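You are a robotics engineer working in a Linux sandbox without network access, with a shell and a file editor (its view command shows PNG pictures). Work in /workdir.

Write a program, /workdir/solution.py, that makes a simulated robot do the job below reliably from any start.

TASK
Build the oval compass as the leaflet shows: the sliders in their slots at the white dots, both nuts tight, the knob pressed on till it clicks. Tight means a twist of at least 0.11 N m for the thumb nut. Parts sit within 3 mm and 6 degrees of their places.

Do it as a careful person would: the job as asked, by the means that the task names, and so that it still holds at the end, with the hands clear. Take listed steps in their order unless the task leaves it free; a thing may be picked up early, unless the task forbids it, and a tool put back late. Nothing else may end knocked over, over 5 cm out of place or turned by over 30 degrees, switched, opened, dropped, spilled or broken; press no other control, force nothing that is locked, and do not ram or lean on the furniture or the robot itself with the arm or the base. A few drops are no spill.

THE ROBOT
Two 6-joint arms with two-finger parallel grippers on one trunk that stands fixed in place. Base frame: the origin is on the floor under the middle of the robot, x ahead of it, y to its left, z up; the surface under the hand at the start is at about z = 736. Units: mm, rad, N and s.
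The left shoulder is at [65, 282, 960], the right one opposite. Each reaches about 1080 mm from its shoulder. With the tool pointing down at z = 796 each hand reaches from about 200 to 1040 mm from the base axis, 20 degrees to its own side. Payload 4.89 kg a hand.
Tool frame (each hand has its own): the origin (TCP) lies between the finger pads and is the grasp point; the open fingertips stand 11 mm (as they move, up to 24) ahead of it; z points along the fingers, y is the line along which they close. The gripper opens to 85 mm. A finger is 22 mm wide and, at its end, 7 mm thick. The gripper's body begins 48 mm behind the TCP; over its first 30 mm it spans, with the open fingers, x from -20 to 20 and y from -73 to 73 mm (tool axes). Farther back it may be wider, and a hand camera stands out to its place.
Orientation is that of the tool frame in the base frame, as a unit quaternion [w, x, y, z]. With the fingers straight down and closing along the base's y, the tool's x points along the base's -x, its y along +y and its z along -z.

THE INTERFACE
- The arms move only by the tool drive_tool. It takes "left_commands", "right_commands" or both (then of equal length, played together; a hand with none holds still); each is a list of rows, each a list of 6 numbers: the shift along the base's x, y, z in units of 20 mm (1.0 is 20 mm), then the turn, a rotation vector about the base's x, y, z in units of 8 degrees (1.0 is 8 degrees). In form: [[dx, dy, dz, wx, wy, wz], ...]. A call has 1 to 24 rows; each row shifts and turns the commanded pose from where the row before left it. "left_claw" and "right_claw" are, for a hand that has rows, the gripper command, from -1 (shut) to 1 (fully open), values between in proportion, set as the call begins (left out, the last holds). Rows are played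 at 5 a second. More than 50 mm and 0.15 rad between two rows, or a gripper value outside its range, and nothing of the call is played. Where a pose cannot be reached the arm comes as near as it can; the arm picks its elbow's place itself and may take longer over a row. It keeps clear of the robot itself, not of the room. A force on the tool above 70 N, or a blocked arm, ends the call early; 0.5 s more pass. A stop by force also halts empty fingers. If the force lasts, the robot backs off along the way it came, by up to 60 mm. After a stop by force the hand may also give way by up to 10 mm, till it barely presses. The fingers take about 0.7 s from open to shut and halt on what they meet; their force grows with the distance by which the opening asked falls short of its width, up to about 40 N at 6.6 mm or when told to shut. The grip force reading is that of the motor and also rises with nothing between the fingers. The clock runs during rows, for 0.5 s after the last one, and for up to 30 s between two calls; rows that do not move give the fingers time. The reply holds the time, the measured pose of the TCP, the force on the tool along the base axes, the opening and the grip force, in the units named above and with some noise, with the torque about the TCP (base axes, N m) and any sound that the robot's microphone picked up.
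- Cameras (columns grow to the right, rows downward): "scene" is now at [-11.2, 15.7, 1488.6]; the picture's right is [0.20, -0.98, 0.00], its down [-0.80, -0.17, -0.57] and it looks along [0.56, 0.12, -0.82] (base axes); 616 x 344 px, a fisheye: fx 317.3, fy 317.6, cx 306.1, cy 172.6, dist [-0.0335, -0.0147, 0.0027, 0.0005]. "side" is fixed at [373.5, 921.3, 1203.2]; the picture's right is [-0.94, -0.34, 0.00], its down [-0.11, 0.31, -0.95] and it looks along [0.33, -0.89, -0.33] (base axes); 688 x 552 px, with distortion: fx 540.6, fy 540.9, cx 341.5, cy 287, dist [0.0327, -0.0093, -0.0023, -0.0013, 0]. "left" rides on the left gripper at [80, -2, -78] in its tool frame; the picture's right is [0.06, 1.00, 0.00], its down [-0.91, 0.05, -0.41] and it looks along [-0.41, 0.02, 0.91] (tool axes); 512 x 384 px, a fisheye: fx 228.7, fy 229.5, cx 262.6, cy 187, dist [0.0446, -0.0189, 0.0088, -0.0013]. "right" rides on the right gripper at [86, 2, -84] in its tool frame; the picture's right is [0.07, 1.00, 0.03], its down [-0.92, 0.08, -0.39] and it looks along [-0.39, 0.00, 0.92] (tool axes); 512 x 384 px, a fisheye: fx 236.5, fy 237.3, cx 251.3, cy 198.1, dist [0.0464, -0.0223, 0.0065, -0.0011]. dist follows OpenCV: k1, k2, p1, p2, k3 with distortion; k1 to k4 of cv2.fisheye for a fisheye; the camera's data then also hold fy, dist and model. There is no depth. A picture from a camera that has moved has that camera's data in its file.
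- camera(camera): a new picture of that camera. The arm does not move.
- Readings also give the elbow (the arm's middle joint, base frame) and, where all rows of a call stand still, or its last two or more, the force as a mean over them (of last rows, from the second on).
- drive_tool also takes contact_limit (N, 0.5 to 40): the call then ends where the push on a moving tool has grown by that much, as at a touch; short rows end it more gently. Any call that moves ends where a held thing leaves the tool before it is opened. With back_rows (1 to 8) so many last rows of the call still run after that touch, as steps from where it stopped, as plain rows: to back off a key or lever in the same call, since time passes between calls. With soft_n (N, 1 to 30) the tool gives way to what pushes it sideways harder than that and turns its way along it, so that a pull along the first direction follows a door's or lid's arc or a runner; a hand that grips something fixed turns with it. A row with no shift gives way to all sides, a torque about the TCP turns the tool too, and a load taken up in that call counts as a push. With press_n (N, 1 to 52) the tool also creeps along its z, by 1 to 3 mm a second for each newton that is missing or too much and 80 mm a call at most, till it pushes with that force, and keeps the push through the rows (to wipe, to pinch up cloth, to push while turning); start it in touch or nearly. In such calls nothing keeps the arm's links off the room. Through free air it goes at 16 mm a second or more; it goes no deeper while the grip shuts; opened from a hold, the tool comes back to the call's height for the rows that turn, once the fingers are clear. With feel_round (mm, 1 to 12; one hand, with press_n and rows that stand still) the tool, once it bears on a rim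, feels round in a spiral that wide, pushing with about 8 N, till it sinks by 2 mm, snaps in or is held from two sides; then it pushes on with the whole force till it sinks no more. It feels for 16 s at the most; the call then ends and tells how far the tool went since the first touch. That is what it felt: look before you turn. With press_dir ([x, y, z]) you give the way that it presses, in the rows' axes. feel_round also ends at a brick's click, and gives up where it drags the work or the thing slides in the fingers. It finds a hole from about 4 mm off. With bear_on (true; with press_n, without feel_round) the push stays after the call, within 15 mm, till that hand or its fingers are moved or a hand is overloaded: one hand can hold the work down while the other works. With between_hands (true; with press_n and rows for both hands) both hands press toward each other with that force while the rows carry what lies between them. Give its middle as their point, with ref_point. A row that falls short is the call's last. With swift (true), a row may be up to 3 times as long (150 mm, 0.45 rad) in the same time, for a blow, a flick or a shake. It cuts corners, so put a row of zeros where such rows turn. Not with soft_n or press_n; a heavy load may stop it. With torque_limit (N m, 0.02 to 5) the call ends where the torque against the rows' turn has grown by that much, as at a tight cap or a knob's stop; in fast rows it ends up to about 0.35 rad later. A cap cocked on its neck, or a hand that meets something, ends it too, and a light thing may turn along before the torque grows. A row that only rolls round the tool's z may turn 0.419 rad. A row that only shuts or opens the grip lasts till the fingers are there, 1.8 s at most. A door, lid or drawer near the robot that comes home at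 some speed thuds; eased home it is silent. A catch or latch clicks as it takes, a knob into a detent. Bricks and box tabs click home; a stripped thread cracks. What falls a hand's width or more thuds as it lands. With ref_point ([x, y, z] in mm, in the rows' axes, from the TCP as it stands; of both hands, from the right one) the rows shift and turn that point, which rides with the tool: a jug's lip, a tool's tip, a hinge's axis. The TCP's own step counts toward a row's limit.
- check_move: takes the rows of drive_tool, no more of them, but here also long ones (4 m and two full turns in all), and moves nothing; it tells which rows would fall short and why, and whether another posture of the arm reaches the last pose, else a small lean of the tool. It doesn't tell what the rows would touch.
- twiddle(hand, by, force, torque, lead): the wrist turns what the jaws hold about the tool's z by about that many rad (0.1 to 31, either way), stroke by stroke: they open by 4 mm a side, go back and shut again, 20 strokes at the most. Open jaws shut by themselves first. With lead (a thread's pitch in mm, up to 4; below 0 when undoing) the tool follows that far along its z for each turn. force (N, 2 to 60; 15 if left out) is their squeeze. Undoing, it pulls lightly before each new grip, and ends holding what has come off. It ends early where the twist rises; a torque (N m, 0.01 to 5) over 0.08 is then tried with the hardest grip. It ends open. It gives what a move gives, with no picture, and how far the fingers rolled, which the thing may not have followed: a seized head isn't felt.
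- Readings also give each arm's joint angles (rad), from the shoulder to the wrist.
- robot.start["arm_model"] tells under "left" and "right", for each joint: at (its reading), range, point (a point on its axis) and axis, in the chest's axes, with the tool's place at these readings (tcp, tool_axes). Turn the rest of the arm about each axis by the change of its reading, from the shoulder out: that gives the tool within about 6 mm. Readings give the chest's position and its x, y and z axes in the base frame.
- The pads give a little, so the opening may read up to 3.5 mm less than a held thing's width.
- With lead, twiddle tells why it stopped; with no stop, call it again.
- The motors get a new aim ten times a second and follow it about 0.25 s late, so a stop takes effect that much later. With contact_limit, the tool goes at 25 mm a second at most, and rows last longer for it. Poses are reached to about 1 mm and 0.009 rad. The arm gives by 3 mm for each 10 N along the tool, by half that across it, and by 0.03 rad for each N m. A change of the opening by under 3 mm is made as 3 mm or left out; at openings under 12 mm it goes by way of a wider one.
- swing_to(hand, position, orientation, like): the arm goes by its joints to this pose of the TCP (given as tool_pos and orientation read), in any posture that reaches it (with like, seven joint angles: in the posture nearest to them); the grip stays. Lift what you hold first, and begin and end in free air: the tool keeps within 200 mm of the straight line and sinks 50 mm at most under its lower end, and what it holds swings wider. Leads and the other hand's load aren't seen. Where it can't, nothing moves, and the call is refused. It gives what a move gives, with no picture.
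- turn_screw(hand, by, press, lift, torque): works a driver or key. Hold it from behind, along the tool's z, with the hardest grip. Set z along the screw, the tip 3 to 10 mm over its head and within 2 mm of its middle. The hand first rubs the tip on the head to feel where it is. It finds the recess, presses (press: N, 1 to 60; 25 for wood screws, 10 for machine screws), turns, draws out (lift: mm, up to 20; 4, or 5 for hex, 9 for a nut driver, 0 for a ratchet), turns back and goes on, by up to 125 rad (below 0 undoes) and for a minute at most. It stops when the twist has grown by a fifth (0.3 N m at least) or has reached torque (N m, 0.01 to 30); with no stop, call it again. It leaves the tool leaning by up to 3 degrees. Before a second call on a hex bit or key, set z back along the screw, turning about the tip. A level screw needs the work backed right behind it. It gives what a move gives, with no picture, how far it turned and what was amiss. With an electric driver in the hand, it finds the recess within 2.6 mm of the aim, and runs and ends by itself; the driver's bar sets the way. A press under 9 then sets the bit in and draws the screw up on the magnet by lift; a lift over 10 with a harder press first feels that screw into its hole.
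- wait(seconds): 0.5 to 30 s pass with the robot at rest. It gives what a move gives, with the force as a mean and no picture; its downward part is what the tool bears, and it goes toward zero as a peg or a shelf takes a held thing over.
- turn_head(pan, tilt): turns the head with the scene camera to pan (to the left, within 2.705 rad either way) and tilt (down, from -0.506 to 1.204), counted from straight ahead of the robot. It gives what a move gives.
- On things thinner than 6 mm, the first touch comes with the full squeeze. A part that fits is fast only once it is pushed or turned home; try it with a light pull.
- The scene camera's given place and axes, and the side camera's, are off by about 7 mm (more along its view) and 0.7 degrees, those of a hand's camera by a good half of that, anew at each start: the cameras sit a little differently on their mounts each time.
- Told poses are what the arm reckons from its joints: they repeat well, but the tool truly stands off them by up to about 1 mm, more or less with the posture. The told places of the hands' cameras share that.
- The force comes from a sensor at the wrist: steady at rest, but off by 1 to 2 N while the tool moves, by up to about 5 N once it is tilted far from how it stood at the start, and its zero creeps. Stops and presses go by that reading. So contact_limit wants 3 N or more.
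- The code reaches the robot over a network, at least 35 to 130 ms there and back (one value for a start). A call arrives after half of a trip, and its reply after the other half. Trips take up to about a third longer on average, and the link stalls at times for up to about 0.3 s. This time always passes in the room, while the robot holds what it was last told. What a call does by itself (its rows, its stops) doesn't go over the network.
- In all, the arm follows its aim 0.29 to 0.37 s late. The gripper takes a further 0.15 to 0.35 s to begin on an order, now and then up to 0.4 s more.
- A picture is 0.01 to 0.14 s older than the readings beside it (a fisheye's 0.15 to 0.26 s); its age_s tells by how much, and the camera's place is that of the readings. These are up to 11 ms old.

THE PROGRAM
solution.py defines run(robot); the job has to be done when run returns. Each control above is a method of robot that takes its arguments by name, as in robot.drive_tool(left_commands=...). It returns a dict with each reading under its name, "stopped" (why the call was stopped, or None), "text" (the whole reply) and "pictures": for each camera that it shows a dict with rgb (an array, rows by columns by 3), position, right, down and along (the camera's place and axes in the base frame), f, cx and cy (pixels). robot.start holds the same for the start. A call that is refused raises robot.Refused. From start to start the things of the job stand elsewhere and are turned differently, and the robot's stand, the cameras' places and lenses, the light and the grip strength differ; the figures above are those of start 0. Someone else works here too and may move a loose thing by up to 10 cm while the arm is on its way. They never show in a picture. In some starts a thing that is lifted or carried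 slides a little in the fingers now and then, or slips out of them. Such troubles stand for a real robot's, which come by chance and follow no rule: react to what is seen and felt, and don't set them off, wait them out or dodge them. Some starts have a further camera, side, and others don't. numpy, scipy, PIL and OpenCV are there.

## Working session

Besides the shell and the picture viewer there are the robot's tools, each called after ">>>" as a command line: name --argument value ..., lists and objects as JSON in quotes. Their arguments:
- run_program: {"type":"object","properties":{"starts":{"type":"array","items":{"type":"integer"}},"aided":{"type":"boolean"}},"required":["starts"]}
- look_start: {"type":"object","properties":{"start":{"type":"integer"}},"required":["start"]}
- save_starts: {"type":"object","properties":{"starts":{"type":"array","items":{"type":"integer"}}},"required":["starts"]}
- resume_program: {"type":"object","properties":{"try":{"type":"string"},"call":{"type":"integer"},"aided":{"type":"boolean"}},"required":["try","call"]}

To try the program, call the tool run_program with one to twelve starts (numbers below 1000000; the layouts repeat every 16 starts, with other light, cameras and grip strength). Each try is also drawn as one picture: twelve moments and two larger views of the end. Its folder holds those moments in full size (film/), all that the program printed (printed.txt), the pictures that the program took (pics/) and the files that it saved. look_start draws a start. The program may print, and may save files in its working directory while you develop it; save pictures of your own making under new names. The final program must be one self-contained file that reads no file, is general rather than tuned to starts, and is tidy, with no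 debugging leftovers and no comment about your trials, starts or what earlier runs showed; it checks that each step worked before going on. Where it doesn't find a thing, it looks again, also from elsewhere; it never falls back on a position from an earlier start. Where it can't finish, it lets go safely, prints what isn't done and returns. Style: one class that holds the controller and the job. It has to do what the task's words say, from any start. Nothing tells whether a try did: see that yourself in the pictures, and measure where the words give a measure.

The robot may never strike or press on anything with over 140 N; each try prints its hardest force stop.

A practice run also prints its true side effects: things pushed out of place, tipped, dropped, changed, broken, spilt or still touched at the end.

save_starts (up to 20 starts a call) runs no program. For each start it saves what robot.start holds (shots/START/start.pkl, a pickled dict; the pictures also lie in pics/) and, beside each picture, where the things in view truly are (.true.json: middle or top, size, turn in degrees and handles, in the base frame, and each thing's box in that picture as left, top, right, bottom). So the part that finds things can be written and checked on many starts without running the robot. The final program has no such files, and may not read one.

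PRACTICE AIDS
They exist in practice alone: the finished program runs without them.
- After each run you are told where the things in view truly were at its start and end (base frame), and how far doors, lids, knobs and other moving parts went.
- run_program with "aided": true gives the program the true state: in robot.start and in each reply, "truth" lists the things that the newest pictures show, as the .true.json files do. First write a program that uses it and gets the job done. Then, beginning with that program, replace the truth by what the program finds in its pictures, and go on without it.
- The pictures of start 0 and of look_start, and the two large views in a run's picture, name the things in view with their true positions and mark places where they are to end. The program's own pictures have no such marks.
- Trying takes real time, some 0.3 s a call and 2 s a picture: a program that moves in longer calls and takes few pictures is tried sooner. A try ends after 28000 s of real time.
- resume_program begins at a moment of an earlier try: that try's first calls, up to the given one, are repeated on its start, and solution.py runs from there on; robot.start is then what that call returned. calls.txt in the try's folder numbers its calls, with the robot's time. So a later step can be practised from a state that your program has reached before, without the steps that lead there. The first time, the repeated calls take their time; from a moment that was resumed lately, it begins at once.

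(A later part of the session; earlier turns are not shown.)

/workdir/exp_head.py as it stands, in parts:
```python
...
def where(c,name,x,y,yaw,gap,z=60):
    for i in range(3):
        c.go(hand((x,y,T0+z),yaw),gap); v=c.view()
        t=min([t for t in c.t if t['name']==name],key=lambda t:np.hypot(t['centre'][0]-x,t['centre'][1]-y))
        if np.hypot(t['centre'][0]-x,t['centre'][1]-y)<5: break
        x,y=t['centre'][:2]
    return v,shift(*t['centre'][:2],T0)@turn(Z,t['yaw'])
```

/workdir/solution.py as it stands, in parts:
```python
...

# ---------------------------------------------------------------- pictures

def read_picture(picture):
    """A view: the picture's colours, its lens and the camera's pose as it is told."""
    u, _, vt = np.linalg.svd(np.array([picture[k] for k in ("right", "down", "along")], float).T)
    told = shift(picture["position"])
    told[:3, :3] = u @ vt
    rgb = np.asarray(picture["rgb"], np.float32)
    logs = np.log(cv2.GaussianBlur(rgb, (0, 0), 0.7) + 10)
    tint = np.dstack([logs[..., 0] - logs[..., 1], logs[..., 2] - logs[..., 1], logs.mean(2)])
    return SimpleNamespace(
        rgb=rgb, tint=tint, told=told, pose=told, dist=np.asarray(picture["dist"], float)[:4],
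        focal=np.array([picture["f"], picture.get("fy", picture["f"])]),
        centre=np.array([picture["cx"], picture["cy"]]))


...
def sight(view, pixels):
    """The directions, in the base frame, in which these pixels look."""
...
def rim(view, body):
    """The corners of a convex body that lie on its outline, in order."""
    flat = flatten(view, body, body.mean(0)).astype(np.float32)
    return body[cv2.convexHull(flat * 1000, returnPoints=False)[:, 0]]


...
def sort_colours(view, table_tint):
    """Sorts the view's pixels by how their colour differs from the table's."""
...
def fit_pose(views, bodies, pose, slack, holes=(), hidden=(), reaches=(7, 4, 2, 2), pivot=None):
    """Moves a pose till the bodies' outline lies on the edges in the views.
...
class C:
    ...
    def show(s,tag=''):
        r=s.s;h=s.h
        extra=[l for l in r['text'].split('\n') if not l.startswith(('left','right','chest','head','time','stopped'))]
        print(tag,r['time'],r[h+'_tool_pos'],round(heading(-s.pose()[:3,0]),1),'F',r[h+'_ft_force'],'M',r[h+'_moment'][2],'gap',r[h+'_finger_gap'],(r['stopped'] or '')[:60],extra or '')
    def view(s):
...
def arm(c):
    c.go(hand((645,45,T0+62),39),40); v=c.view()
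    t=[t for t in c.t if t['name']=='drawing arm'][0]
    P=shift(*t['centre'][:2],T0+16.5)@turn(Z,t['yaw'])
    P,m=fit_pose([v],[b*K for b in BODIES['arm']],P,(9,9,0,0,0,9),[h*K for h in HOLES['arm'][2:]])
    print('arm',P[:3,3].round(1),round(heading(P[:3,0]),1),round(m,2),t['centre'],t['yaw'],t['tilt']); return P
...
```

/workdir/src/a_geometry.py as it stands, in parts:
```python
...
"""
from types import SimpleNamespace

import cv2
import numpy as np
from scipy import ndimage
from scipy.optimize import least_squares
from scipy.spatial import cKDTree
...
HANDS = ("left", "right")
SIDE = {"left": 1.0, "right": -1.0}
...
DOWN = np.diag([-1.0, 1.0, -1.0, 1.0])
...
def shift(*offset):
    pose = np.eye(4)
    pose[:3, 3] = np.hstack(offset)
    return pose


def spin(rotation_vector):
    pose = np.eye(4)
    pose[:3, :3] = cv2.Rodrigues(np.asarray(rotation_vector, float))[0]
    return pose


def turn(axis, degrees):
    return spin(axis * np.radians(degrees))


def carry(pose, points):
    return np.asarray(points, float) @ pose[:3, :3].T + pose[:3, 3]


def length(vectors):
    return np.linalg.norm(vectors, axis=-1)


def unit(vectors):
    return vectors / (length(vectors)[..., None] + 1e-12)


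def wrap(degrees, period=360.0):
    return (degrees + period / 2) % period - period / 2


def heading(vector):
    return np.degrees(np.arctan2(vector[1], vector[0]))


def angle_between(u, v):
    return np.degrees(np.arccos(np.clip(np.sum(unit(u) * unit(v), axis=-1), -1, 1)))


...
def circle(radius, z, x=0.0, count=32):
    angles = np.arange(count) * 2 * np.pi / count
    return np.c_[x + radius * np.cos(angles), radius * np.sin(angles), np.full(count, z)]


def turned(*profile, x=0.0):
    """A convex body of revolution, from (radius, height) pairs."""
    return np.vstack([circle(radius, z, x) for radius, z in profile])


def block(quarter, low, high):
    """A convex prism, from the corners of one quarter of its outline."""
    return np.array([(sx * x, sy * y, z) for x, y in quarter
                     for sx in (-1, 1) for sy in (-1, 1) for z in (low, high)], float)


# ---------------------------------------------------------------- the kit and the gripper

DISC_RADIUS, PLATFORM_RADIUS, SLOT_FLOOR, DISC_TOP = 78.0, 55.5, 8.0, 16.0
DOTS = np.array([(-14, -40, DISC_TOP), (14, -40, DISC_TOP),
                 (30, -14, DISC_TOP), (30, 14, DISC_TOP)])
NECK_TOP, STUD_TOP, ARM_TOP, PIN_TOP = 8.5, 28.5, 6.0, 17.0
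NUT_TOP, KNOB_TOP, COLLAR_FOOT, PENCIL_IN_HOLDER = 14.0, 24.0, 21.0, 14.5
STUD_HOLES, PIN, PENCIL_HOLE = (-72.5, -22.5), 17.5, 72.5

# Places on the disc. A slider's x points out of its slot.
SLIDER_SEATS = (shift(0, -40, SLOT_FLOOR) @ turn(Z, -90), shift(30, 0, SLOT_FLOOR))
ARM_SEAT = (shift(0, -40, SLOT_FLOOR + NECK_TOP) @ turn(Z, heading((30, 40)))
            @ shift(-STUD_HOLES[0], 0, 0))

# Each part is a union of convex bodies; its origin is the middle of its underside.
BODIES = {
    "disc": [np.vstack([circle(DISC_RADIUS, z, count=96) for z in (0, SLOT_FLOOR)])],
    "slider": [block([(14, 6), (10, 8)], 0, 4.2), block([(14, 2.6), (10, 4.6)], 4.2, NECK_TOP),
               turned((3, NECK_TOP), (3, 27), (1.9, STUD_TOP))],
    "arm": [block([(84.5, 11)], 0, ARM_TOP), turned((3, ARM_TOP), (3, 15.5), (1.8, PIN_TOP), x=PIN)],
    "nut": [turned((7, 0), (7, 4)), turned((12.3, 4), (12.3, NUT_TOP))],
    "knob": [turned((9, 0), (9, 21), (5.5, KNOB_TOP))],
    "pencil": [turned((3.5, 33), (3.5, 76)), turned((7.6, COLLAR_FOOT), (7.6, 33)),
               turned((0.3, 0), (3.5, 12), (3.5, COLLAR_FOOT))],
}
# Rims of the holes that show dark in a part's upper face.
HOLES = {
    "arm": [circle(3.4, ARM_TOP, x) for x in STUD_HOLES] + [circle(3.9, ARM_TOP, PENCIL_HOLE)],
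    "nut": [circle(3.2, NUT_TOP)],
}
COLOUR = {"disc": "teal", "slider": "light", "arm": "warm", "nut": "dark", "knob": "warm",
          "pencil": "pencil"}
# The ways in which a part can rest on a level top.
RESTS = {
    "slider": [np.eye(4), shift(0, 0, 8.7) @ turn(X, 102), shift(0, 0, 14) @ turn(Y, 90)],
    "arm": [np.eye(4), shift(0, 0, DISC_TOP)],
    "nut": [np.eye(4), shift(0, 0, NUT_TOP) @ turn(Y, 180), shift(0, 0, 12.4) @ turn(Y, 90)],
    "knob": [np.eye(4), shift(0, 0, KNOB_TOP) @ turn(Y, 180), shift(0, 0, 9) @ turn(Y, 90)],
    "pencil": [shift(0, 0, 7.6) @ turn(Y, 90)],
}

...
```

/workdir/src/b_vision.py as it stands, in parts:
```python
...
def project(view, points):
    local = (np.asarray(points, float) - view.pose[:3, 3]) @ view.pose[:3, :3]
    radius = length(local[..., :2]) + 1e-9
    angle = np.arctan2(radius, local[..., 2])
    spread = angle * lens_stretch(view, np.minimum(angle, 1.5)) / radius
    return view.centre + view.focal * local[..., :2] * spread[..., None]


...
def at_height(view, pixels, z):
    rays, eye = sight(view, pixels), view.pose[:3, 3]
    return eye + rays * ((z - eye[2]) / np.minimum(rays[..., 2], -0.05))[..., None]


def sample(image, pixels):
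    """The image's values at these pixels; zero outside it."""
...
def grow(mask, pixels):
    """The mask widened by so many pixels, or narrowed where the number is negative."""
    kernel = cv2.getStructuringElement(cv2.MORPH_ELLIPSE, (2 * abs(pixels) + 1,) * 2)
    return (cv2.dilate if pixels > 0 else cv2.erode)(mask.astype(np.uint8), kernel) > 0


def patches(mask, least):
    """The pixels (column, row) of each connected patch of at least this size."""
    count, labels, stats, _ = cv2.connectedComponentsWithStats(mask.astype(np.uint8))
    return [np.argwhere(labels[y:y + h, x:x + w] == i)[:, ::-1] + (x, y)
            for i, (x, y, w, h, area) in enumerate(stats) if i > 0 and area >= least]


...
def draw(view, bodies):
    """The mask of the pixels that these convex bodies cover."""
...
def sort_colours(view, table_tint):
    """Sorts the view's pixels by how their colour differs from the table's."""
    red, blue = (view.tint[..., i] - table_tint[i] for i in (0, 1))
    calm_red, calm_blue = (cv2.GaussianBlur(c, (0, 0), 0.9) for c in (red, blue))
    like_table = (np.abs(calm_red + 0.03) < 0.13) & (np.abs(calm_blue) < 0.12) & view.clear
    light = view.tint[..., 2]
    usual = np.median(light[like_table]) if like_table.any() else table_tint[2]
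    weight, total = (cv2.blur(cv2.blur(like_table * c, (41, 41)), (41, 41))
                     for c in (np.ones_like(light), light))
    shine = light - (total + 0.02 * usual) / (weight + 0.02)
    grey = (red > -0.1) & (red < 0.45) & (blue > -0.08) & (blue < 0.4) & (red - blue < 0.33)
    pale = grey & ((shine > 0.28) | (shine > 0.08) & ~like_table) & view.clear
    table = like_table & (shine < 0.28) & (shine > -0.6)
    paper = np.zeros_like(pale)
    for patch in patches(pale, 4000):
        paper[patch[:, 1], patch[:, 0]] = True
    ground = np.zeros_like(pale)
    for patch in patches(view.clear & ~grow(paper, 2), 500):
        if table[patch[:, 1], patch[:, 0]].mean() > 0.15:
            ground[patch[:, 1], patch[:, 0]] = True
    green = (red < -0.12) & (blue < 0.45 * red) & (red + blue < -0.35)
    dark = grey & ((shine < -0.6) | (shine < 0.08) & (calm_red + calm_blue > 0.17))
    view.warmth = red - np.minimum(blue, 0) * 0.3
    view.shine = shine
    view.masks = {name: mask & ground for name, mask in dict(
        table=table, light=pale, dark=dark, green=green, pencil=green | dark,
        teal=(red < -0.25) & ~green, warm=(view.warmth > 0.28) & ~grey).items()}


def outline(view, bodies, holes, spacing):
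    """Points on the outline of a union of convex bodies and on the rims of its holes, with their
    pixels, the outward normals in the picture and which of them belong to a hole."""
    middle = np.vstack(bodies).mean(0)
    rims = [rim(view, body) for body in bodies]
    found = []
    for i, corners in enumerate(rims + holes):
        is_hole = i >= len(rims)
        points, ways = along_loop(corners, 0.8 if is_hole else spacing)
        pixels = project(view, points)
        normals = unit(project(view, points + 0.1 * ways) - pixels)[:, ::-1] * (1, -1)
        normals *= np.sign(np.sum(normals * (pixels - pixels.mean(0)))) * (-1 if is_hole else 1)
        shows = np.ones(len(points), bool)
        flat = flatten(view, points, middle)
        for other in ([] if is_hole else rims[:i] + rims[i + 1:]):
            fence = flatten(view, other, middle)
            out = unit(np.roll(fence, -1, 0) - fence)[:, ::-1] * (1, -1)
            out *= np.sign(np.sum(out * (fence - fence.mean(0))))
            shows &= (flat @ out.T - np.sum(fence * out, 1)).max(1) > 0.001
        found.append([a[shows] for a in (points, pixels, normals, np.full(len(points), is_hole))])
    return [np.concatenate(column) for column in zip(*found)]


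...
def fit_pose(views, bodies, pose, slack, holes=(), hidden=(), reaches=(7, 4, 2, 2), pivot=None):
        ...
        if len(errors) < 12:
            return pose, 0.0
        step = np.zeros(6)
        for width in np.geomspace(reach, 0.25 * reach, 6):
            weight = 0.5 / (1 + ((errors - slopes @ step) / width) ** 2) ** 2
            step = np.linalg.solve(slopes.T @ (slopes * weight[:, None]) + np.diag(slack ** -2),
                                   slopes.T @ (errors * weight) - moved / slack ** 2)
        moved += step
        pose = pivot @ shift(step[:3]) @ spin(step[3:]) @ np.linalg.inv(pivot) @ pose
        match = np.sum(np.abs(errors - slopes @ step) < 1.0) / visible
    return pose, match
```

```bash
cd /workdir && python - <<'EOF'
s=open('src/a_geometry.py').read()
head=s[:s.index('# ---------------------------------------------------------------- the kit and the gripper')]
head=head.replace('''def carry(pose, points):
    return np.asarray(points, float) @ pose[:3, :3].T + pose[:3, 3]
''','''def raised(pose, height):
    return shift(0, 0, height) @ pose


def carry(pose, points):
    return np.asarray(points, float) @ pose[:3, :3].T + pose[:3, 3]
''').replace("import numpy as np\n","import numpy as np\nfrom numpy.linalg import inv\n")
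kit='''# ---------------------------------------------------------------- the kit

DISC_RADIUS, PLATFORM_RADIUS, SLOT_FLOOR, DISC_TOP, SLOT_ENTRY = 78.0, 55.5, 8.0, 16.0, 71.5
DOTS = np.array([(-14, -40, DISC_TOP), (14, -40, DISC_TOP),
                 (30, -14, DISC_TOP), (30, 14, DISC_TOP)])
NECK_TOP, STUD_TOP, ARM_TOP, PIN_TOP = 8.5, 28.5, 6.0, 17.0
NUT_TOP, KNOB_TOP, COLLAR_FOOT, PENCIL_IN_HOLDER = 14.0, 24.0, 21.0, 14.5
STUD_HOLES, PIN, PENCIL_HOLE = (-72.5, -22.5), 17.5, 72.5
THREAD_LENGTH, THREAD_PITCH = 6.0, 1.0

# Places on the disc. A slider's x points out of its slot.
SLIDER_SEATS = (shift(0, -40, SLOT_FLOOR) @ turn(Z, -90), shift(30, 0, SLOT_FLOOR))
ARM_SEAT = (shift(0, -40, SLOT_FLOOR + NECK_TOP) @ turn(Z, heading((30, 40)))
            @ shift(-STUD_HOLES[0], 0, 0))

# Each part is a union of convex bodies; its origin is the middle of its underside.
BODIES = {
    "disc": [np.vstack([circle(DISC_RADIUS, z, count=96) for z in (2, SLOT_FLOOR)]),
             turned((PLATFORM_RADIUS, SLOT_FLOOR), (PLATFORM_RADIUS, DISC_TOP))],
    "slider": [block([(14, 6), (10, 8)], 0, 4.2), block([(14, 2.6), (10, 4.6)], 4.2, NECK_TOP),
               turned((3, NECK_TOP), (3, 27), (1.9, STUD_TOP))],
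    "arm": [block([(84.5, 11)], 0, ARM_TOP), turned((3, ARM_TOP), (3, 15.5), (1.8, PIN_TOP), x=PIN)],
    "nut": [turned((7, 0), (7, 4.5)), turned((12.3, 4.5), (12.3, NUT_TOP))],
    "knob": [turned((9, 0), (9, 21), (5.5, KNOB_TOP))],
    "pencil": [turned((3.5, 33), (3.5, 76)), turned((7.6, COLLAR_FOOT), (7.6, 33)),
               turned((0.3, 0), (3.5, 12), (3.5, COLLAR_FOOT))],
}
# How many of its bodies make a part's coloured outline, and that outline's area at least and most.
OUTLINED = {"disc": 1, "slider": 3, "arm": 2, "nut": 2, "knob": 1, "pencil": 2}
AREA = {"slider": (140, 800), "arm": (1200, 6000), "nut": (170, 900), "knob": (140, 750),
        "pencil": (110, 900)}
COLOUR = {"slider": "light", "arm": "warm", "nut": "dark", "knob": "warm", "pencil": "pencil"}
# Rims of the holes that show dark.
HOLES = {
    "arm": [circle(3.4, ARM_TOP, x) for x in STUD_HOLES] + [circle(3.9, ARM_TOP, PENCIL_HOLE)],
    "nut": [circle(3.2, NUT_TOP)],
}
# The ways in which a part can rest, the upright one first.
RESTS = {
    "slider": [np.eye(4), shift(0, 0, 8.7) @ turn(X, 102), shift(0, 0, 14) @ turn(Y, 90)],
    "arm": [np.eye(4)],
    "nut": [np.eye(4), shift(0, 0, 12.4) @ turn(Y, 90), shift(0, 0, NUT_TOP) @ turn(Y, 180)],
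    "knob": [np.eye(4), shift(0, 0, 9) @ turn(Y, 90), shift(0, 0, KNOB_TOP) @ turn(Y, 180)],
    "pencil": [shift(0, 0, PENCIL_IN_HOLDER), shift(0, 0, 10) @ turn(Y, 94)],
}
# The turn about its own z after which a part counts as the same.
SYMMETRY = {"disc": 360, "slider": 180, "arm": 360, "nut": 15, "knob": 15, "pencil": 15}


def hold(point, angles, width, depth, floor=-np.inf, cost=0.0, play=12.0):
    """Ways to hold a part: the jaws open by `play` more than its `width` and close on `point`,
    with their tips up to `depth` beyond it and no lower on the part than `floor`."""
    return [SimpleNamespace(point=np.array(point, float), angle=angle, width=width, depth=depth,
                            floor=floor, cost=cost, play=play) for angle in angles]


HOLDS = {
    "disc": sum((hold(carry(turn(Z, angle), (0, 31.5, DISC_TOP)), (angle, angle + 180), 50.5, 5.5,
                      floor=9.5, play=5.5) for angle in (0, 90, 180, 270)), []),
    "slider": (hold((0, 0, 19), (0, 180), 6, 7.5, floor=5.5)
               + hold((0, 0, 19), (90, 270), 6, 7.5, floor=9, cost=12)),
    "arm": sum((hold((x, 0, ARM_TOP), (0, 180), 22, 5, floor=1, cost=abs(x + 10) / 8)
                for x in range(-70, 71, 15)), []),
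    "nut": hold((0, 0, 11), (0, 180), 24.6, 6),
    "knob": hold((0, 0, 14), (0, 180), 18, 6),
    "pencil": hold((0, 0, 45), (0, 180), 7, 9, floor=34),
}


# ---------------------------------------------------------------- the robot's build

TABLE_GUESS = 738.0
LEFT_SHOULDER = np.array([60.0, 420.0, 960.0 - TABLE_GUESS])
HAND_LENGTH, WRIST_OFFSET, WRIST_LINK, ARM_REACH, ROLL_REACH = 242.0, 134.0, 100.0, 797.0, 2.85


def tip_length(gap):
    """How far the fingertips stand ahead of the TCP at this opening."""
    return float(np.interp(gap, (0, 12, 25, 40, 60, 85), (24.2, 24.5, 24.0, 22.6, 18.9, 11.2)))


def gripper_bodies(gap):
    """Fingers, linkages and palm as convex bodies in the tool frame."""
    inner, tip = gap / 2, tip_length(gap)
    finger = [(11, inner, tip), (11, inner + 7.5, tip), (11, inner + 14, tip - 8),
              (11, inner, tip - 38), (12, inner + 18, tip - 38)]
    linkage = [(14, inner, tip - 38), (14, inner + 22, tip - 38), (14, inner + 42, tip - 50),
               (20, inner, tip - 50), (20, min(inner + 55, 75), -55), (20, 0, -55)]
    bodies = [np.array([(sx * x, sy * y, z) for x, y, z in body for sx in (-1, 0, 1)], float)
              for body in (finger, linkage) for sy in (-1, 1)]
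    return bodies + [np.vstack([block([(20, 45)], -78, -48), block([(30, 60)], -80, -70)])]


def hand_points(gap):
    """Points that span the gripper, its camera and the wrist, in the tool frame."""
    camera = [(x, y, z) for x in (65, 87, 108) for y in (-22, 0, 22) for z in (-68, -108)]
    wrist = [circle(radius, z, count=10) for radius, z in ((42, -85), (45, -150), (60, -242))]
    return np.vstack(gripper_bodies(gap) + wrist + [camera])


def wrist_axes(hand, places, aheads):
    """For tools at these places that point these ways: the tool's x and y at zero roll, the end
    of the forearm as seen from the shoulder, and the normal of the plane that the arm bends in."""
    wrist = places - HAND_LENGTH * aheads - LEFT_SHOULDER * (1, SIDE[hand], 1)
    offset = np.arcsin(WRIST_OFFSET / np.maximum(length(wrist[..., :2]), WRIST_OFFSET))
    bearing = np.arctan2(wrist[..., 1], wrist[..., 0]) + SIDE[hand] * offset
    normal = np.stack([-np.sin(bearing), np.cos(bearing), 0 * bearing], -1)
    x = unit(np.cross(normal, aheads))
    return x, np.cross(aheads, x), wrist + WRIST_LINK * x + SIDE[hand] * WRIST_OFFSET * normal, normal


def roll_of(hand, poses):
    x, y, _, _ = wrist_axes(hand, poses[..., :3, 3], poses[..., :3, 2])
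    return np.arctan2(np.sum(poses[..., :3, 0] * y, -1), np.sum(poses[..., :3, 0] * x, -1))


def in_reach(hand, poses, headroom=40.0):
    """Whether the arm takes these tool poses with ease and with its wrist well over the table."""
    aheads = poses[..., :3, 2]
    _, _, forearm, normal = wrist_axes(hand, poses[..., :3, 3], aheads)
    return ((length(forearm + headroom * Z) < ARM_REACH) & (length(forearm[..., :2]) > 280)
            & (forearm[..., 2] + LEFT_SHOULDER[2] > 140) & (np.abs(roll_of(hand, poses)) < ROLL_REACH)
            & (np.abs(np.sum(aheads * normal, -1)) < 0.8) & (aheads[..., 2] < -0.3))


def way(hand, start, end, count):
    """Poses on a straight way between two, on which the wrist's roll stays within its range."""
    shares = np.linspace(0, 1, count + 1)[:, None]
    places, aheads = (start[:3, i] + shares * (end[:3, i] - start[:3, i]) for i in (3, 2))
    rolls = roll_of(hand, start) * (1 - shares) + roll_of(hand, end) * shares
    x, y, _, _ = wrist_axes(hand, places, unit(aheads))
    x = x * np.cos(rolls) + y * np.sin(rolls)
    poses = np.tile(np.eye(4), (count + 1, 1, 1))
    poses[:, :3] = np.stack([x, np.cross(unit(aheads), x), unit(aheads), places], -1)
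    return poses


def rows_between(hand, start, end, step):
    """The rows of drive_tool that lead from one pose to another, `step` mm at most in each."""
    count = max(1, int(np.ceil(length(end[:3, 3] - start[:3, 3]) / step)))
    while True:
        poses = way(hand, start, end, count)
        turns = Rotation.from_matrix(poses[1:, :3, :3] @ poses[:-1, :3, :3].transpose(0, 2, 1))
        if turns.magnitude().max() < 0.145:
            shifts = np.diff(poses[:, :3, 3], axis=0)
            return np.c_[shifts / 20, turns.as_rotvec(degrees=True) / 8].tolist()
        count += 1


'''
open('src/a_geometry.py','w').write(head+kit)
b=open('src/b_vision.py').read()
i=b.index('    pale = grey &'); j=b.index('def outline')
b=b[:i]+'''    green = (red < -0.12) & (blue < 0.45 * red) & (red + blue < -0.35)
    dark = grey & ((shine < -0.6) | (shine < 0.08) & (calm_red + calm_blue > 0.17))
    warmth = np.where(grey, 0, red - np.minimum(blue, 0) * 0.3)
    view.table = like_table & (shine < 0.28) & (shine > -0.6)
    view.teal = (red < -0.25) & ~green & view.clear
    view.masks = {"light": [grey & ((shine > 0.28) | (shine > 0.08) & ~like_table)],
                  "dark": [dark], "pencil": [green | dark],
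                  "warm": [warmth > least for least in (0.3, 0.6, 0.9)]}


'''+b[j:]
b=b.replace('np.linalg.inv(','inv(')
open('src/b_vision.py','w').write(b.rstrip('\n')+'\n\n\n')
EOF
cat > src/c_search.py <<'EOF'
# ---------------------------------------------------------------- finding things

def overlap(view, bodies, patch):
    """How well the bodies' outline covers a patch of pixels once their middles coincide (from 0
    to 1), and by how many pixels it has to shift for that."""
    corners = [project(view, body) for body in bodies]
    origin = np.vstack(corners).min(0) - 2
    width, height = np.minimum(np.vstack(corners).max(0) - origin + 3, 600).astype(int)
    canvas = np.zeros((height, width), np.uint8)
    for points in corners:
        points = points - origin + 0.4 * unit(points.mean(0) - points)
        cv2.fillConvexPoly(canvas, cv2.convexHull(np.round(points * 8).astype(np.int32)), 1, shift=3)
    moments = cv2.moments(canvas)
    offset = patch.mean(0) - origin - np.array([moments["m10"], moments["m01"]]) / moments["m00"]
    cells = np.clip(np.round(patch - origin - offset).astype(int), 0, (width - 1, height - 1))
    shared = canvas[cells[:, 1], cells[:, 0]].sum(dtype=float)
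    return shared / (moments["m00"] + len(patch) - shared), offset


def sightings(view, kind, scale, hidden=()):
    """The patches of the view that may be a part of this kind. Each has a score, the place of
    its middle and a guess at its pose for each way in which the part can rest."""
    bodies = [body * scale for body in BODIES[kind][:OUTLINED[kind]]]
    middle = (np.vstack(bodies).min(0) + np.vstack(bodies).max(0)) / 2
    ground = view.table | view.teal | view.masks["warm"][0]
    shown = view.clear & ~grow(draw(view, hidden), 2)
    found = []
    for mask in view.masks[COLOUR[kind]]:
        for patch in patches(ndimage.binary_fill_holes(grow(grow(mask & shown, 1), -1)), 25):
            flat = at_height(view, patch, 8)
            area = len(patch) * (length(flat.mean(0) - view.pose[:3, 3]) / view.focal[0]) ** 2
            if not AREA[kind][0] < area < AREA[kind][1]:
                continue
            bearing = heading(np.linalg.eigh(np.cov(flat[:, :2].T))[1][:, 1])
            guesses = []
            for rest in (resized(rest, scale) for rest in RESTS[kind]):
                height = carry(rest, middle)[2]
                spot = at_height(view, patch.mean(0), height)
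                is_round = SYMMETRY[kind] < 90 and abs(rest[2, 2]) > 0.9
                tries = []
                for angle in range(0, 1 if is_round else 360, 15):
                    pose = shift(spot) @ turn(Z, bearing + angle) @ shift(-carry(rest, middle)) @ rest
                    tries.append(overlap(view, [carry(pose, b) for b in bodies], patch) + (pose,))
                score, offset, pose = max(tries, key=lambda entry: entry[0])
                pose = shift(at_height(view, patch.mean(0) + offset, height) - spot) @ pose
                guesses.append((score, pose))
            around = patch + 5 * unit(patch - patch.mean(0))
            around = around[cKDTree(patch).query(around)[0] > 2]
            score, pose = max(guesses, key=lambda entry: entry[0])
            found.append(SimpleNamespace(
                score=score * min(1.0, 0.3 + sample(ground, around).mean()), pose=pose,
                place=carry(pose, middle), guesses=[p for s, p in guesses if s > score - 0.2]))
    return found


def meeting_point(eyes, places):
    """The point nearest to the lines of sight from these eyes through these places."""
    across = [np.eye(3) - np.outer(ray, ray) for ray in unit(np.subtract(places, eyes))]
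    pull = 1e-4 * np.eye(3)
    return np.linalg.solve(sum(across) + pull, sum(a @ e for a, e in zip(across, eyes)) + pull @ places[-1])


def sight_disc(view):
    """The likeliest teal circle of the disc's size: its middle, its scale and how much of it shows."""
    pixels = project(view, CELLS + SLOT_FLOOR * Z)
    teal, table = sample(view.teal, pixels), sample(view.table, pixels)
    spread = CELL * np.hypot(*np.mgrid[-22:23, -22:23])
    inner, ring = (np.float32(zone / zone.sum()) for zone in (spread < 74, np.abs(spread - 98) < 10))
    votes = cv2.filter2D(teal - 2 * table, -1, inner) + cv2.filter2D(0.3 * table - teal, -1, ring)
    centre = CELLS[np.unravel_index(votes.argmax(), votes.shape)]
    radii, spokes = np.arange(50, 105, 0.5), circle(1, 0, count=120)
    lines = project(view, centre + SLOT_FLOOR * Z + spokes[:, None] * radii[:, None])
    ends = (sample(view.teal, lines)[:, :-10] > 0.5) & (sample(view.table, lines)[:, 10:] > 0.5)
    edge = (centre + spokes * (ends * radii[:-10]).max(1)[:, None])[ends.any(1), :2]
    if len(edge) < 25:
        return SimpleNamespace(score=0.0)
    fit = least_squares(lambda c: length(edge - c[:2]) - c[2], np.r_[centre[:2], DISC_RADIUS],
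                        loss="cauchy")
    scale = fit.x[2] / DISC_RADIUS
    return SimpleNamespace(score=votes.max() * np.mean(np.abs(fit.fun) < 3) * (abs(scale - 1) < 0.18),
                           place=np.r_[fit.x[:2], 0], scale=scale)


def sight_dots(view, centre):
    """The pixels at the middles of the white dots that show whole on a disc at this place."""
    grey = view.rgb @ np.float32([0.3, 0.59, 0.11])
    dots = []
    for patch in patches(~view.teal, 8):
        if len(patch) > 400:
            continue
        flat = at_height(view, patch, DISC_TOP)[:, :2]
        radii = 2 * np.sqrt(np.abs(np.linalg.eigvalsh(np.cov(flat.T))))
        if radii[0] < 2 or radii[1] > 5.8 or not 22 < length(flat.mean(0) - centre[:2]) < 54:
            continue
        spot = np.zeros_like(view.teal)
        spot[patch[:, 1], patch[:, 0]] = True
        near, ring = grow(spot, 1), grow(spot, 3) & ~grow(spot, 1)
        low, high = np.median(grey[ring]), np.percentile(grey[spot], 80)
        if high > 1.1 * low and view.teal[ring].mean() > 0.9:
            weights = np.clip(((grey[near] - low) / (high - low) - 0.2) / 0.6, 0, 1)
            dots.append(weights @ np.argwhere(near)[:, ::-1] / weights.sum())
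    return np.reshape(dots, (-1, 2))


def disc_heading(dots, centre, scale):
    """The disc's heading at which its dots fit these places, and which dot each place is."""
    places = (dots - centre)[:, :2] @ (1, 1j)
    pattern = DOTS[:, :2] @ (scale, 1j * scale)
    misses = np.abs(np.exp(1j * np.radians(np.arange(360)))[:, None, None] * pattern - places[:, None])
    best = misses[np.minimum(misses.min(2), 8).sum(1).argmin()]
    fits = best.min(1) < 5
    return (np.degrees(np.angle(np.sum((places * pattern[best.argmin(1)].conj())[fits]))),
            np.where(fits, best.argmin(1), -1))


def fit_mount(views):
    """From views of the disc: how the camera truly sits against its told pose, where the dots are
    (in the frame of the told poses) and how many sightings of them agree with that."""
    marks, seen = [], []
    for view in views:
        disc = sight_disc(view)
        for pixel in sight_dots(view, disc.place) if disc.score > 0.3 else ():
            place = at_height(view, pixel, DISC_TOP)
            same = [i for i, mark in enumerate(marks) if length(place - disc.place - mark[0]) < 10]
            if not same:
                marks.append((place - disc.place, carry(view.told @ inv(view.pose), place)))
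            seen.append((inv(view.told), (same + [len(marks) - 1])[0], pixel))
    if len(seen) < 6:
        return np.eye(4), np.zeros((0, 3)), 0.0
    into_camera, which, pixels = (np.array(column) for column in zip(*seen))
    lens = SimpleNamespace(**vars(views[0]))
    first = np.r_[np.zeros(6), np.ravel([mark[1] for mark in marks])]
    slack = np.r_[[5] * 3, [0.008] * 3, [50] * 3 * len(marks)]

    def misses(values):
        lens.pose = shift(values[:3]) @ spin(values[3:6])
        dots = np.c_[values[6:].reshape(-1, 3), np.ones(len(marks))][which]
        local = np.einsum("nij,nj->ni", into_camera, dots)[:, :3]
        return np.r_[(project(lens, local) - pixels).ravel(), 0.15 * (values - first) / slack]

    fit = least_squares(misses, first, x_scale=slack, loss="soft_l1", f_scale=0.5)
    fit = least_squares(misses, fit.x, x_scale=slack, loss="cauchy", f_scale=0.3)
    good = length(misses(fit.x)[:pixels.size].reshape(-1, 2)) < 0.7
    sure = np.bincount(which[good], minlength=len(marks)) >= 4
    return lens.pose, fit.x[6:].reshape(-1, 3)[sure], good.mean()


# ---------------------------------------------------------------- room to move

CELL, MAP_CORNER = 5.0, np.array([250.0, -600.0])
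CELLS = np.dstack([*(np.mgrid[:200, :240] * CELL + MAP_CORNER[:, None, None]), np.zeros((200, 240))])
LEVELS = np.float32([0, 6, 12, 18, 25, 33, 42, 52, 65, 80, 100, 125, 160])


def heights_seen(view, known):
    """How high things other than the `known` bodies can at most stand on each cell of the table:
    where a line of sight ends on the bare table, there is nothing on it."""
    bare = grow(grow(view.table | grow(draw(view, known), 4) & view.clear, 1), -3)
    free = sample(bare, project(view, CELLS + LEVELS[:, None, None, None] * Z)) > 0.5
    free[-1] = True
    return LEVELS[free.argmax(0)]


def with_bodies(heights, bodies):
    heights = heights.copy()
    for body in bodies:
        corners = np.round((body[:, :2] - MAP_CORNER)[:, ::-1] / CELL * 8).astype(np.int32)
        covered = cv2.fillConvexPoly(np.zeros_like(heights), cv2.convexHull(corners), 1, shift=3)
        heights = np.maximum(heights, covered * np.float32(body[:, 2].max()))
    return heights


def depths_in(heights, margin, poses, points):
    """How deep each point, at each pose, lies under the top of what stands within the margin."""
    kernel = cv2.getStructuringElement(cv2.MORPH_ELLIPSE, (2 * int(margin / CELL) + 1,) * 2)
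    places = points @ poses[:, :3, :3].transpose(0, 2, 1) + poses[:, None, :3, 3]
    cells = np.clip(np.round((places[..., :2] - MAP_CORNER) / CELL).astype(int), 0,
                    np.subtract(heights.shape, 1))
    return cv2.dilate(heights, kernel)[cells[..., 0], cells[..., 1]] - places[..., 2]


def crowding(heights, poses, points, margins=(0, 10, 20)):
    """A cost for each pose that grows the nearer its points come to what stands on the table."""
    return sum(weight * length(np.clip(depths_in(heights, margin, poses, points), 0, 15))
               for margin, weight in zip(margins, (1.0, 0.25, 0.08)))


EOF
python - <<'EOF'
s=open('/workdir/src/a_geometry.py').read()
s=s.replace('''def carry(pose''','''def resized(pose, scale):
    return shift(pose[:3, 3] * (scale - 1)) @ pose


def carry(pose''',1)
open('/workdir/src/a_geometry.py','w').write(s)
EOF
```

```text
(no output)
```

```bash
cd /workdir && cat > src/d_job.py <<'EOF'
# ---------------------------------------------------------------- the robot at work

STILL = [0.0] * 6
LEANS = (0, 12, -12, 22, -22, 30, -30, 60, -60, 68, -68, 90, -90, 115, -115, 150, -150, 180)
SPOTS = np.array([shift(x, y, 0) for x in range(430, 781, 25) for y in range(-300, 301, 25)])
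TIGHT_TWIST = 0.19  # N m: the 0.11 that the task asks for, and a margin
TRIES = 7


class CompassBuilder:
    """Works with one hand at a time. Heights count from the table top, as that hand reckons it.
    A step that finds something amiss raises RuntimeError and is then tried anew."""

    def __init__(self, robot):
        self.robot, self.state, self.hand = robot, robot.start, HANDS[0]
        self.table = dict.fromkeys(HANDS, TABLE_GUESS)
        self.mount = dict.fromkeys(HANDS, np.eye(4))
        self.eye = {hand: carry(inv(self.told_pose(hand)), robot.start["pictures"][hand]["position"])
                    for hand in HANDS}
        self.table_tint, self.dots_used = {}, dict.fromkeys(HANDS, 0)
        self.scale, self.surveys, self.look_alikes = 1.0, 0, []
        self.heights = np.zeros(CELLS.shape[:2], np.float32)
        self.parts = [SimpleNamespace(kind=kind, pose=None, seated=False, misses=0) for kind in
                      ("disc", "slider", "slider", "arm", "nut", "nut", "knob", "pencil")]
        self.disc, self.arm, self.knob, self.pencil = (self.parts[i] for i in (0, 3, 6, 7))
        self.sliders, self.nuts = self.parts[1:3], self.parts[4:6]
        self.held = self.grip = None
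        self.chance = np.random.default_rng(0)

    # ------------------------------------------------------------ moving

    def told_pose(self, hand):
        pose = shift(self.state[f"{hand}_tool_pos"])
        pose[:3, :3] = Rotation.from_quat(np.roll(self.state[f"{hand}_orientation"], -1)).as_matrix()
        return pose

    def pose(self):
        return raised(self.told_pose(self.hand), -self.table[self.hand])

    def reading(self, name):
        return self.state[f"{self.hand}_{name}"]

    def upright(self, place, roll):
        """The tool's pose at this place with the fingers straight down and this roll of the wrist."""
        x, _, _, _ = wrist_axes(self.hand, place, -Z)
        return shift(place) @ turn(Z, heading(-x) - np.degrees(roll)) @ DOWN

    def drive(self, rows, gap=None, **limits):
        """Plays the rows; returns why they were stopped, if they were."""
        if gap is not None:
            limits[f"{self.hand}_claw"] = float(np.clip(gap / 42.5 - 1, -1, 1))
        for first in range(0, len(rows), 24):
            commands = {f"{self.hand}_commands": np.array(rows[first:first + 24], float).tolist()}
            self.state = self.robot.drive_tool(**commands, **limits)
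            if self.held:
                self.held.pose = self.pose() @ inv(self.grip.tool)
                if ("left the tool" in (self.state["stopped"] or "")
                        or self.reading("finger_gap") < 0.5 * self.grip.width):
                    lost, self.held = self.held, None
                    lost.pose = raised(lost.pose, -lost.pose[2, 3])
                    raise RuntimeError(f"the {lost.kind} left the fingers")
            if self.state["stopped"]:
                return self.state["stopped"]
        return None

    def move(self, *poses, gap=None, step=40.0):
        """Moves through free air along these poses."""
        rows = []
        for start, end in zip((self.pose(),) + poses, poses):
            rows += rows_between(self.hand, start, end, step) + [STILL]
        stopped = self.drive(rows + [STILL], gap)
        if stopped:
            raise RuntimeError(f"a free move ended early: {stopped}")

    def off_by(self, pose):
        """How far the fingertips are from where this pose has them; a degree counts as 1.2 mm."""
        error = inv(pose @ shift(0, 0, 30)) @ self.pose() @ shift(0, 0, 30)
        return max(length(error[:3, 3]), 70 * Rotation.from_matrix(error[:3, :3]).magnitude())

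    def align(self, pose):
        """Goes exactly to a near pose. The arm ignores small steps, so it gets there by a hop."""
        for _ in range(3):
            if self.off_by(pose) > 0.45:
                self.move(raised(pose, 4) @ turn(Z, 1.6), pose)
        if self.off_by(pose) > 2:
            raise RuntimeError("the arm does not reach its aim")

    def probe(self, pose, step=2.0):
        """Goes slowly towards a pose till the hand touches something; returns the way left."""
        self.drive(rows_between(self.hand, self.pose(), pose, step) + [STILL], contact_limit=4)
        return length(pose[:3, 3] - self.pose()[:3, 3])

    def rise(self, height, step=12.0):
        self.move(raised(self.pose(), height), step=step)

    def unload(self):
        """Takes a downward push off the work."""
        self.drive([[0, 0, max(self.reading("ft_force")[2], 0) / 2.8 / 20, 0, 0, 0]])

    def span(self, gap=None):
        """Points that span the hand and what it holds, in the tool frame."""
        points = hand_points(self.reading("finger_gap") if gap is None else gap)
        if self.held:
            points = np.vstack([points, carry(inv(self.grip.tool), self.filling(self.held.kind))])
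        return points

    def travel(self, pose, gap=None):
        """Goes up, across and down to a pose, as high as what stands on the way asks for."""
        start = self.pose()
        floor = min(start[2, 3], pose[2, 3])
        ends = [raised(end, floor - end[2, 3]) for end in (start, pose)]
        depth = depths_in(self.obstacles(self.held), 10, way(self.hand, *ends, 60), self.span(gap)).max()
        over = [raised(end, max(floor + depth + 14 - end[2, 3], 0)) for end in (start, pose)]
        stops = [stop for stop, end in zip(over, (start, pose)) if stop[2, 3] > end[2, 3] + 1]
        self.move(*stops, pose, gap=gap, step=25.0 if self.held else 40.0)

    def park(self):
        rest = shift(480, 400 * SIDE[self.hand], 250) @ DOWN
        if self.off_by(rest) > 10:
            self.travel(rest, gap=30)

    def use(self, hand):
        if hand != self.hand:
            self.park()
            self.hand = hand

    # ------------------------------------------------------------ what is where

    def bodies(self, kind, pose=np.eye(4)):
        return [carry(pose, body * self.scale) for body in BODIES[kind]]

    def placed(self, parts):
        return [body for part in parts if part and part.pose is not None
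                for body in self.bodies(part.kind, part.pose)]

    def filling(self, kind):
        """Points all over a part, in its own frame."""
        corners = [body[::1 + len(body) // 40] for body in self.bodies(kind)]
        return np.vstack([c.mean(0) + (c - c.mean(0)) * (share, share, 1) for c in corners
                          for share in np.linspace(1, 0, 2 + int(np.ptp(c[:, 0]) / 30))])

    def middle(self, part):
        corners = np.vstack(self.bodies(part.kind)[:OUTLINED[part.kind]])
        return carry(part.pose, (corners.min(0) + corners.max(0)) / 2)

    def on(self, part, place):
        """A place given on a part of scale 1, as a pose over the table."""
        return part.pose @ resized(place, self.scale)

    def obstacles(self, *left_out):
        return with_bodies(self.heights, self.placed(
            [part for part in self.parts if all(part is not other for other in left_out)]))

    def chart(self, *views):
        """Takes what the views show into the map of heights."""
        seen = np.min([heights_seen(view, self.placed(self.parts)) for view in views], 0)
        below = ((length(CELLS[..., :2] - views[-1].pose[:2, 3]) < 120)
                 & (sample(grow(views[-1].clear, -6), project(views[-1], CELLS)) > 0.5))
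        self.heights = np.minimum(seen, np.maximum(self.heights, LEVELS[5] * below))

    # ------------------------------------------------------------ looking

    def settle(self, view):
        """Gives the view its camera's true pose, as far as that is known by now."""
        view.pose = raised(view.told, -self.table[view.hand]) @ self.mount[view.hand]
        return view

    def snap(self):
        view = read_picture(self.robot.camera(camera=self.hand)["pictures"][self.hand])
        view.hand = self.hand
        self.settle(view)
        pixels = np.dstack(np.mgrid[:view.rgb.shape[0], :view.rgb.shape[1]][::-1])
        gripper = draw(view, [carry(self.pose(), b) for b in gripper_bodies(self.reading("finger_gap"))])
        view.clear = ((length(pixels - view.centre) < 1.08 * view.focal[0])
                      & ~grow(gripper, 2 if self.dots_used[self.hand] else 10))
        view.clear[[0, -1]] = view.clear[:, [0, -1]] = False
        if self.hand not in self.table_tint:
            beneath = length(at_height(view, pixels, 0) - (650, view.pose[1, 3], 0)) < 190
            self.table_tint[self.hand] = np.median(view.tint[view.clear & beneath], 0)
        sort_colours(view, self.table_tint[self.hand])
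        return view

    def look_at(self, point, attitude, distance=165.0, ray=(-0.1, 0, 1)):
        """A view of a point along a ray (in tool axes), with the hand in about this attitude. It
        backs off, and leans towards its shoulder, as far as room and reach make it."""
        towards = unit((LEFT_SHOULDER * (1, SIDE[self.hand], 1) - point) * (1, 1, 0))
        choices = [(lean, more) for lean in range(0, 50, 4) for more in range(0, 160, 15)]
        poses = np.array([shift(point) @ turn(np.cross(Z, towards), lean) @ shift(-attitude[:3, 3])
                          @ attitude @ shift(-self.eye[self.hand] - (distance + more) * unit(np.array(ray)))
                          for lean, more in choices])
        gap = None if self.held else 30
        depths = depths_in(self.obstacles(self.held), 15, poses, self.span(gap)).max(1)
        costs = np.dot(choices, (1, 0.25)) + 5 * np.maximum(depths + 20, 0)
        self.travel(poses[np.argmin(costs + 1e4 * ~in_reach(self.hand, poses, 0))], gap)
        return self.snap()

    def sweep(self):
        """Views of the whole table from both hands, from other places each time."""
        views = []
        for hand in sorted(HANDS, key=lambda other: other != self.hand):
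            self.use(hand)
            for x, y, lean in ((600, 270, 0), (780, 270, 20), (780, 70, 20), (570, 60, 0)):
                dx, dy, yaw = self.chance.uniform(-40, 40, 3) * min(self.surveys, 1)
                self.travel(shift(x + dx, (y + dy) * SIDE[hand], 230) @ turn(Z, yaw) @ turn(Y, -lean) @ DOWN, 5)
                views.append(self.snap())
        self.surveys += 1
        return views

    def survey(self):
        """Finds the disc and the loose parts anywhere on the table and maps what else is there."""
        views = self.sweep()
        disc = max(map(sight_disc, views), key=lambda found: found.score)
        if disc.score < 0.3:
            raise RuntimeError("the disc is not to be seen")
        if self.disc.pose is None:
            self.scale, self.disc.pose = disc.scale, shift(disc.place)
        self.shift_assembly(shift(disc.place - self.disc.pose[:3, 3]) @ self.disc.pose)
        if not any(self.dots_used.values()):
            self.heights = np.min([heights_seen(view, self.placed(self.parts)) for view in views], 0)
            self.calibrate(HANDS[int(disc.place[1] < 0)])
        views = [self.settle(view) for view in views]
        for kind in COLOUR:
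            self.take_stock(views, kind)
        self.heights = np.min([heights_seen(view, self.placed(self.parts)) for view in views], 0)

    def take_stock(self, views, kind):
        """Puts the loose parts of a kind where the views agree best on seeing one."""
        built = self.placed([part for part in self.parts if part.seated])
        found = [sightings(view, kind, self.scale, built) for view in views]
        taken = [place for other, place in self.look_alikes if other == kind]
        near = 45 if kind == "arm" else 18

        def support(one):
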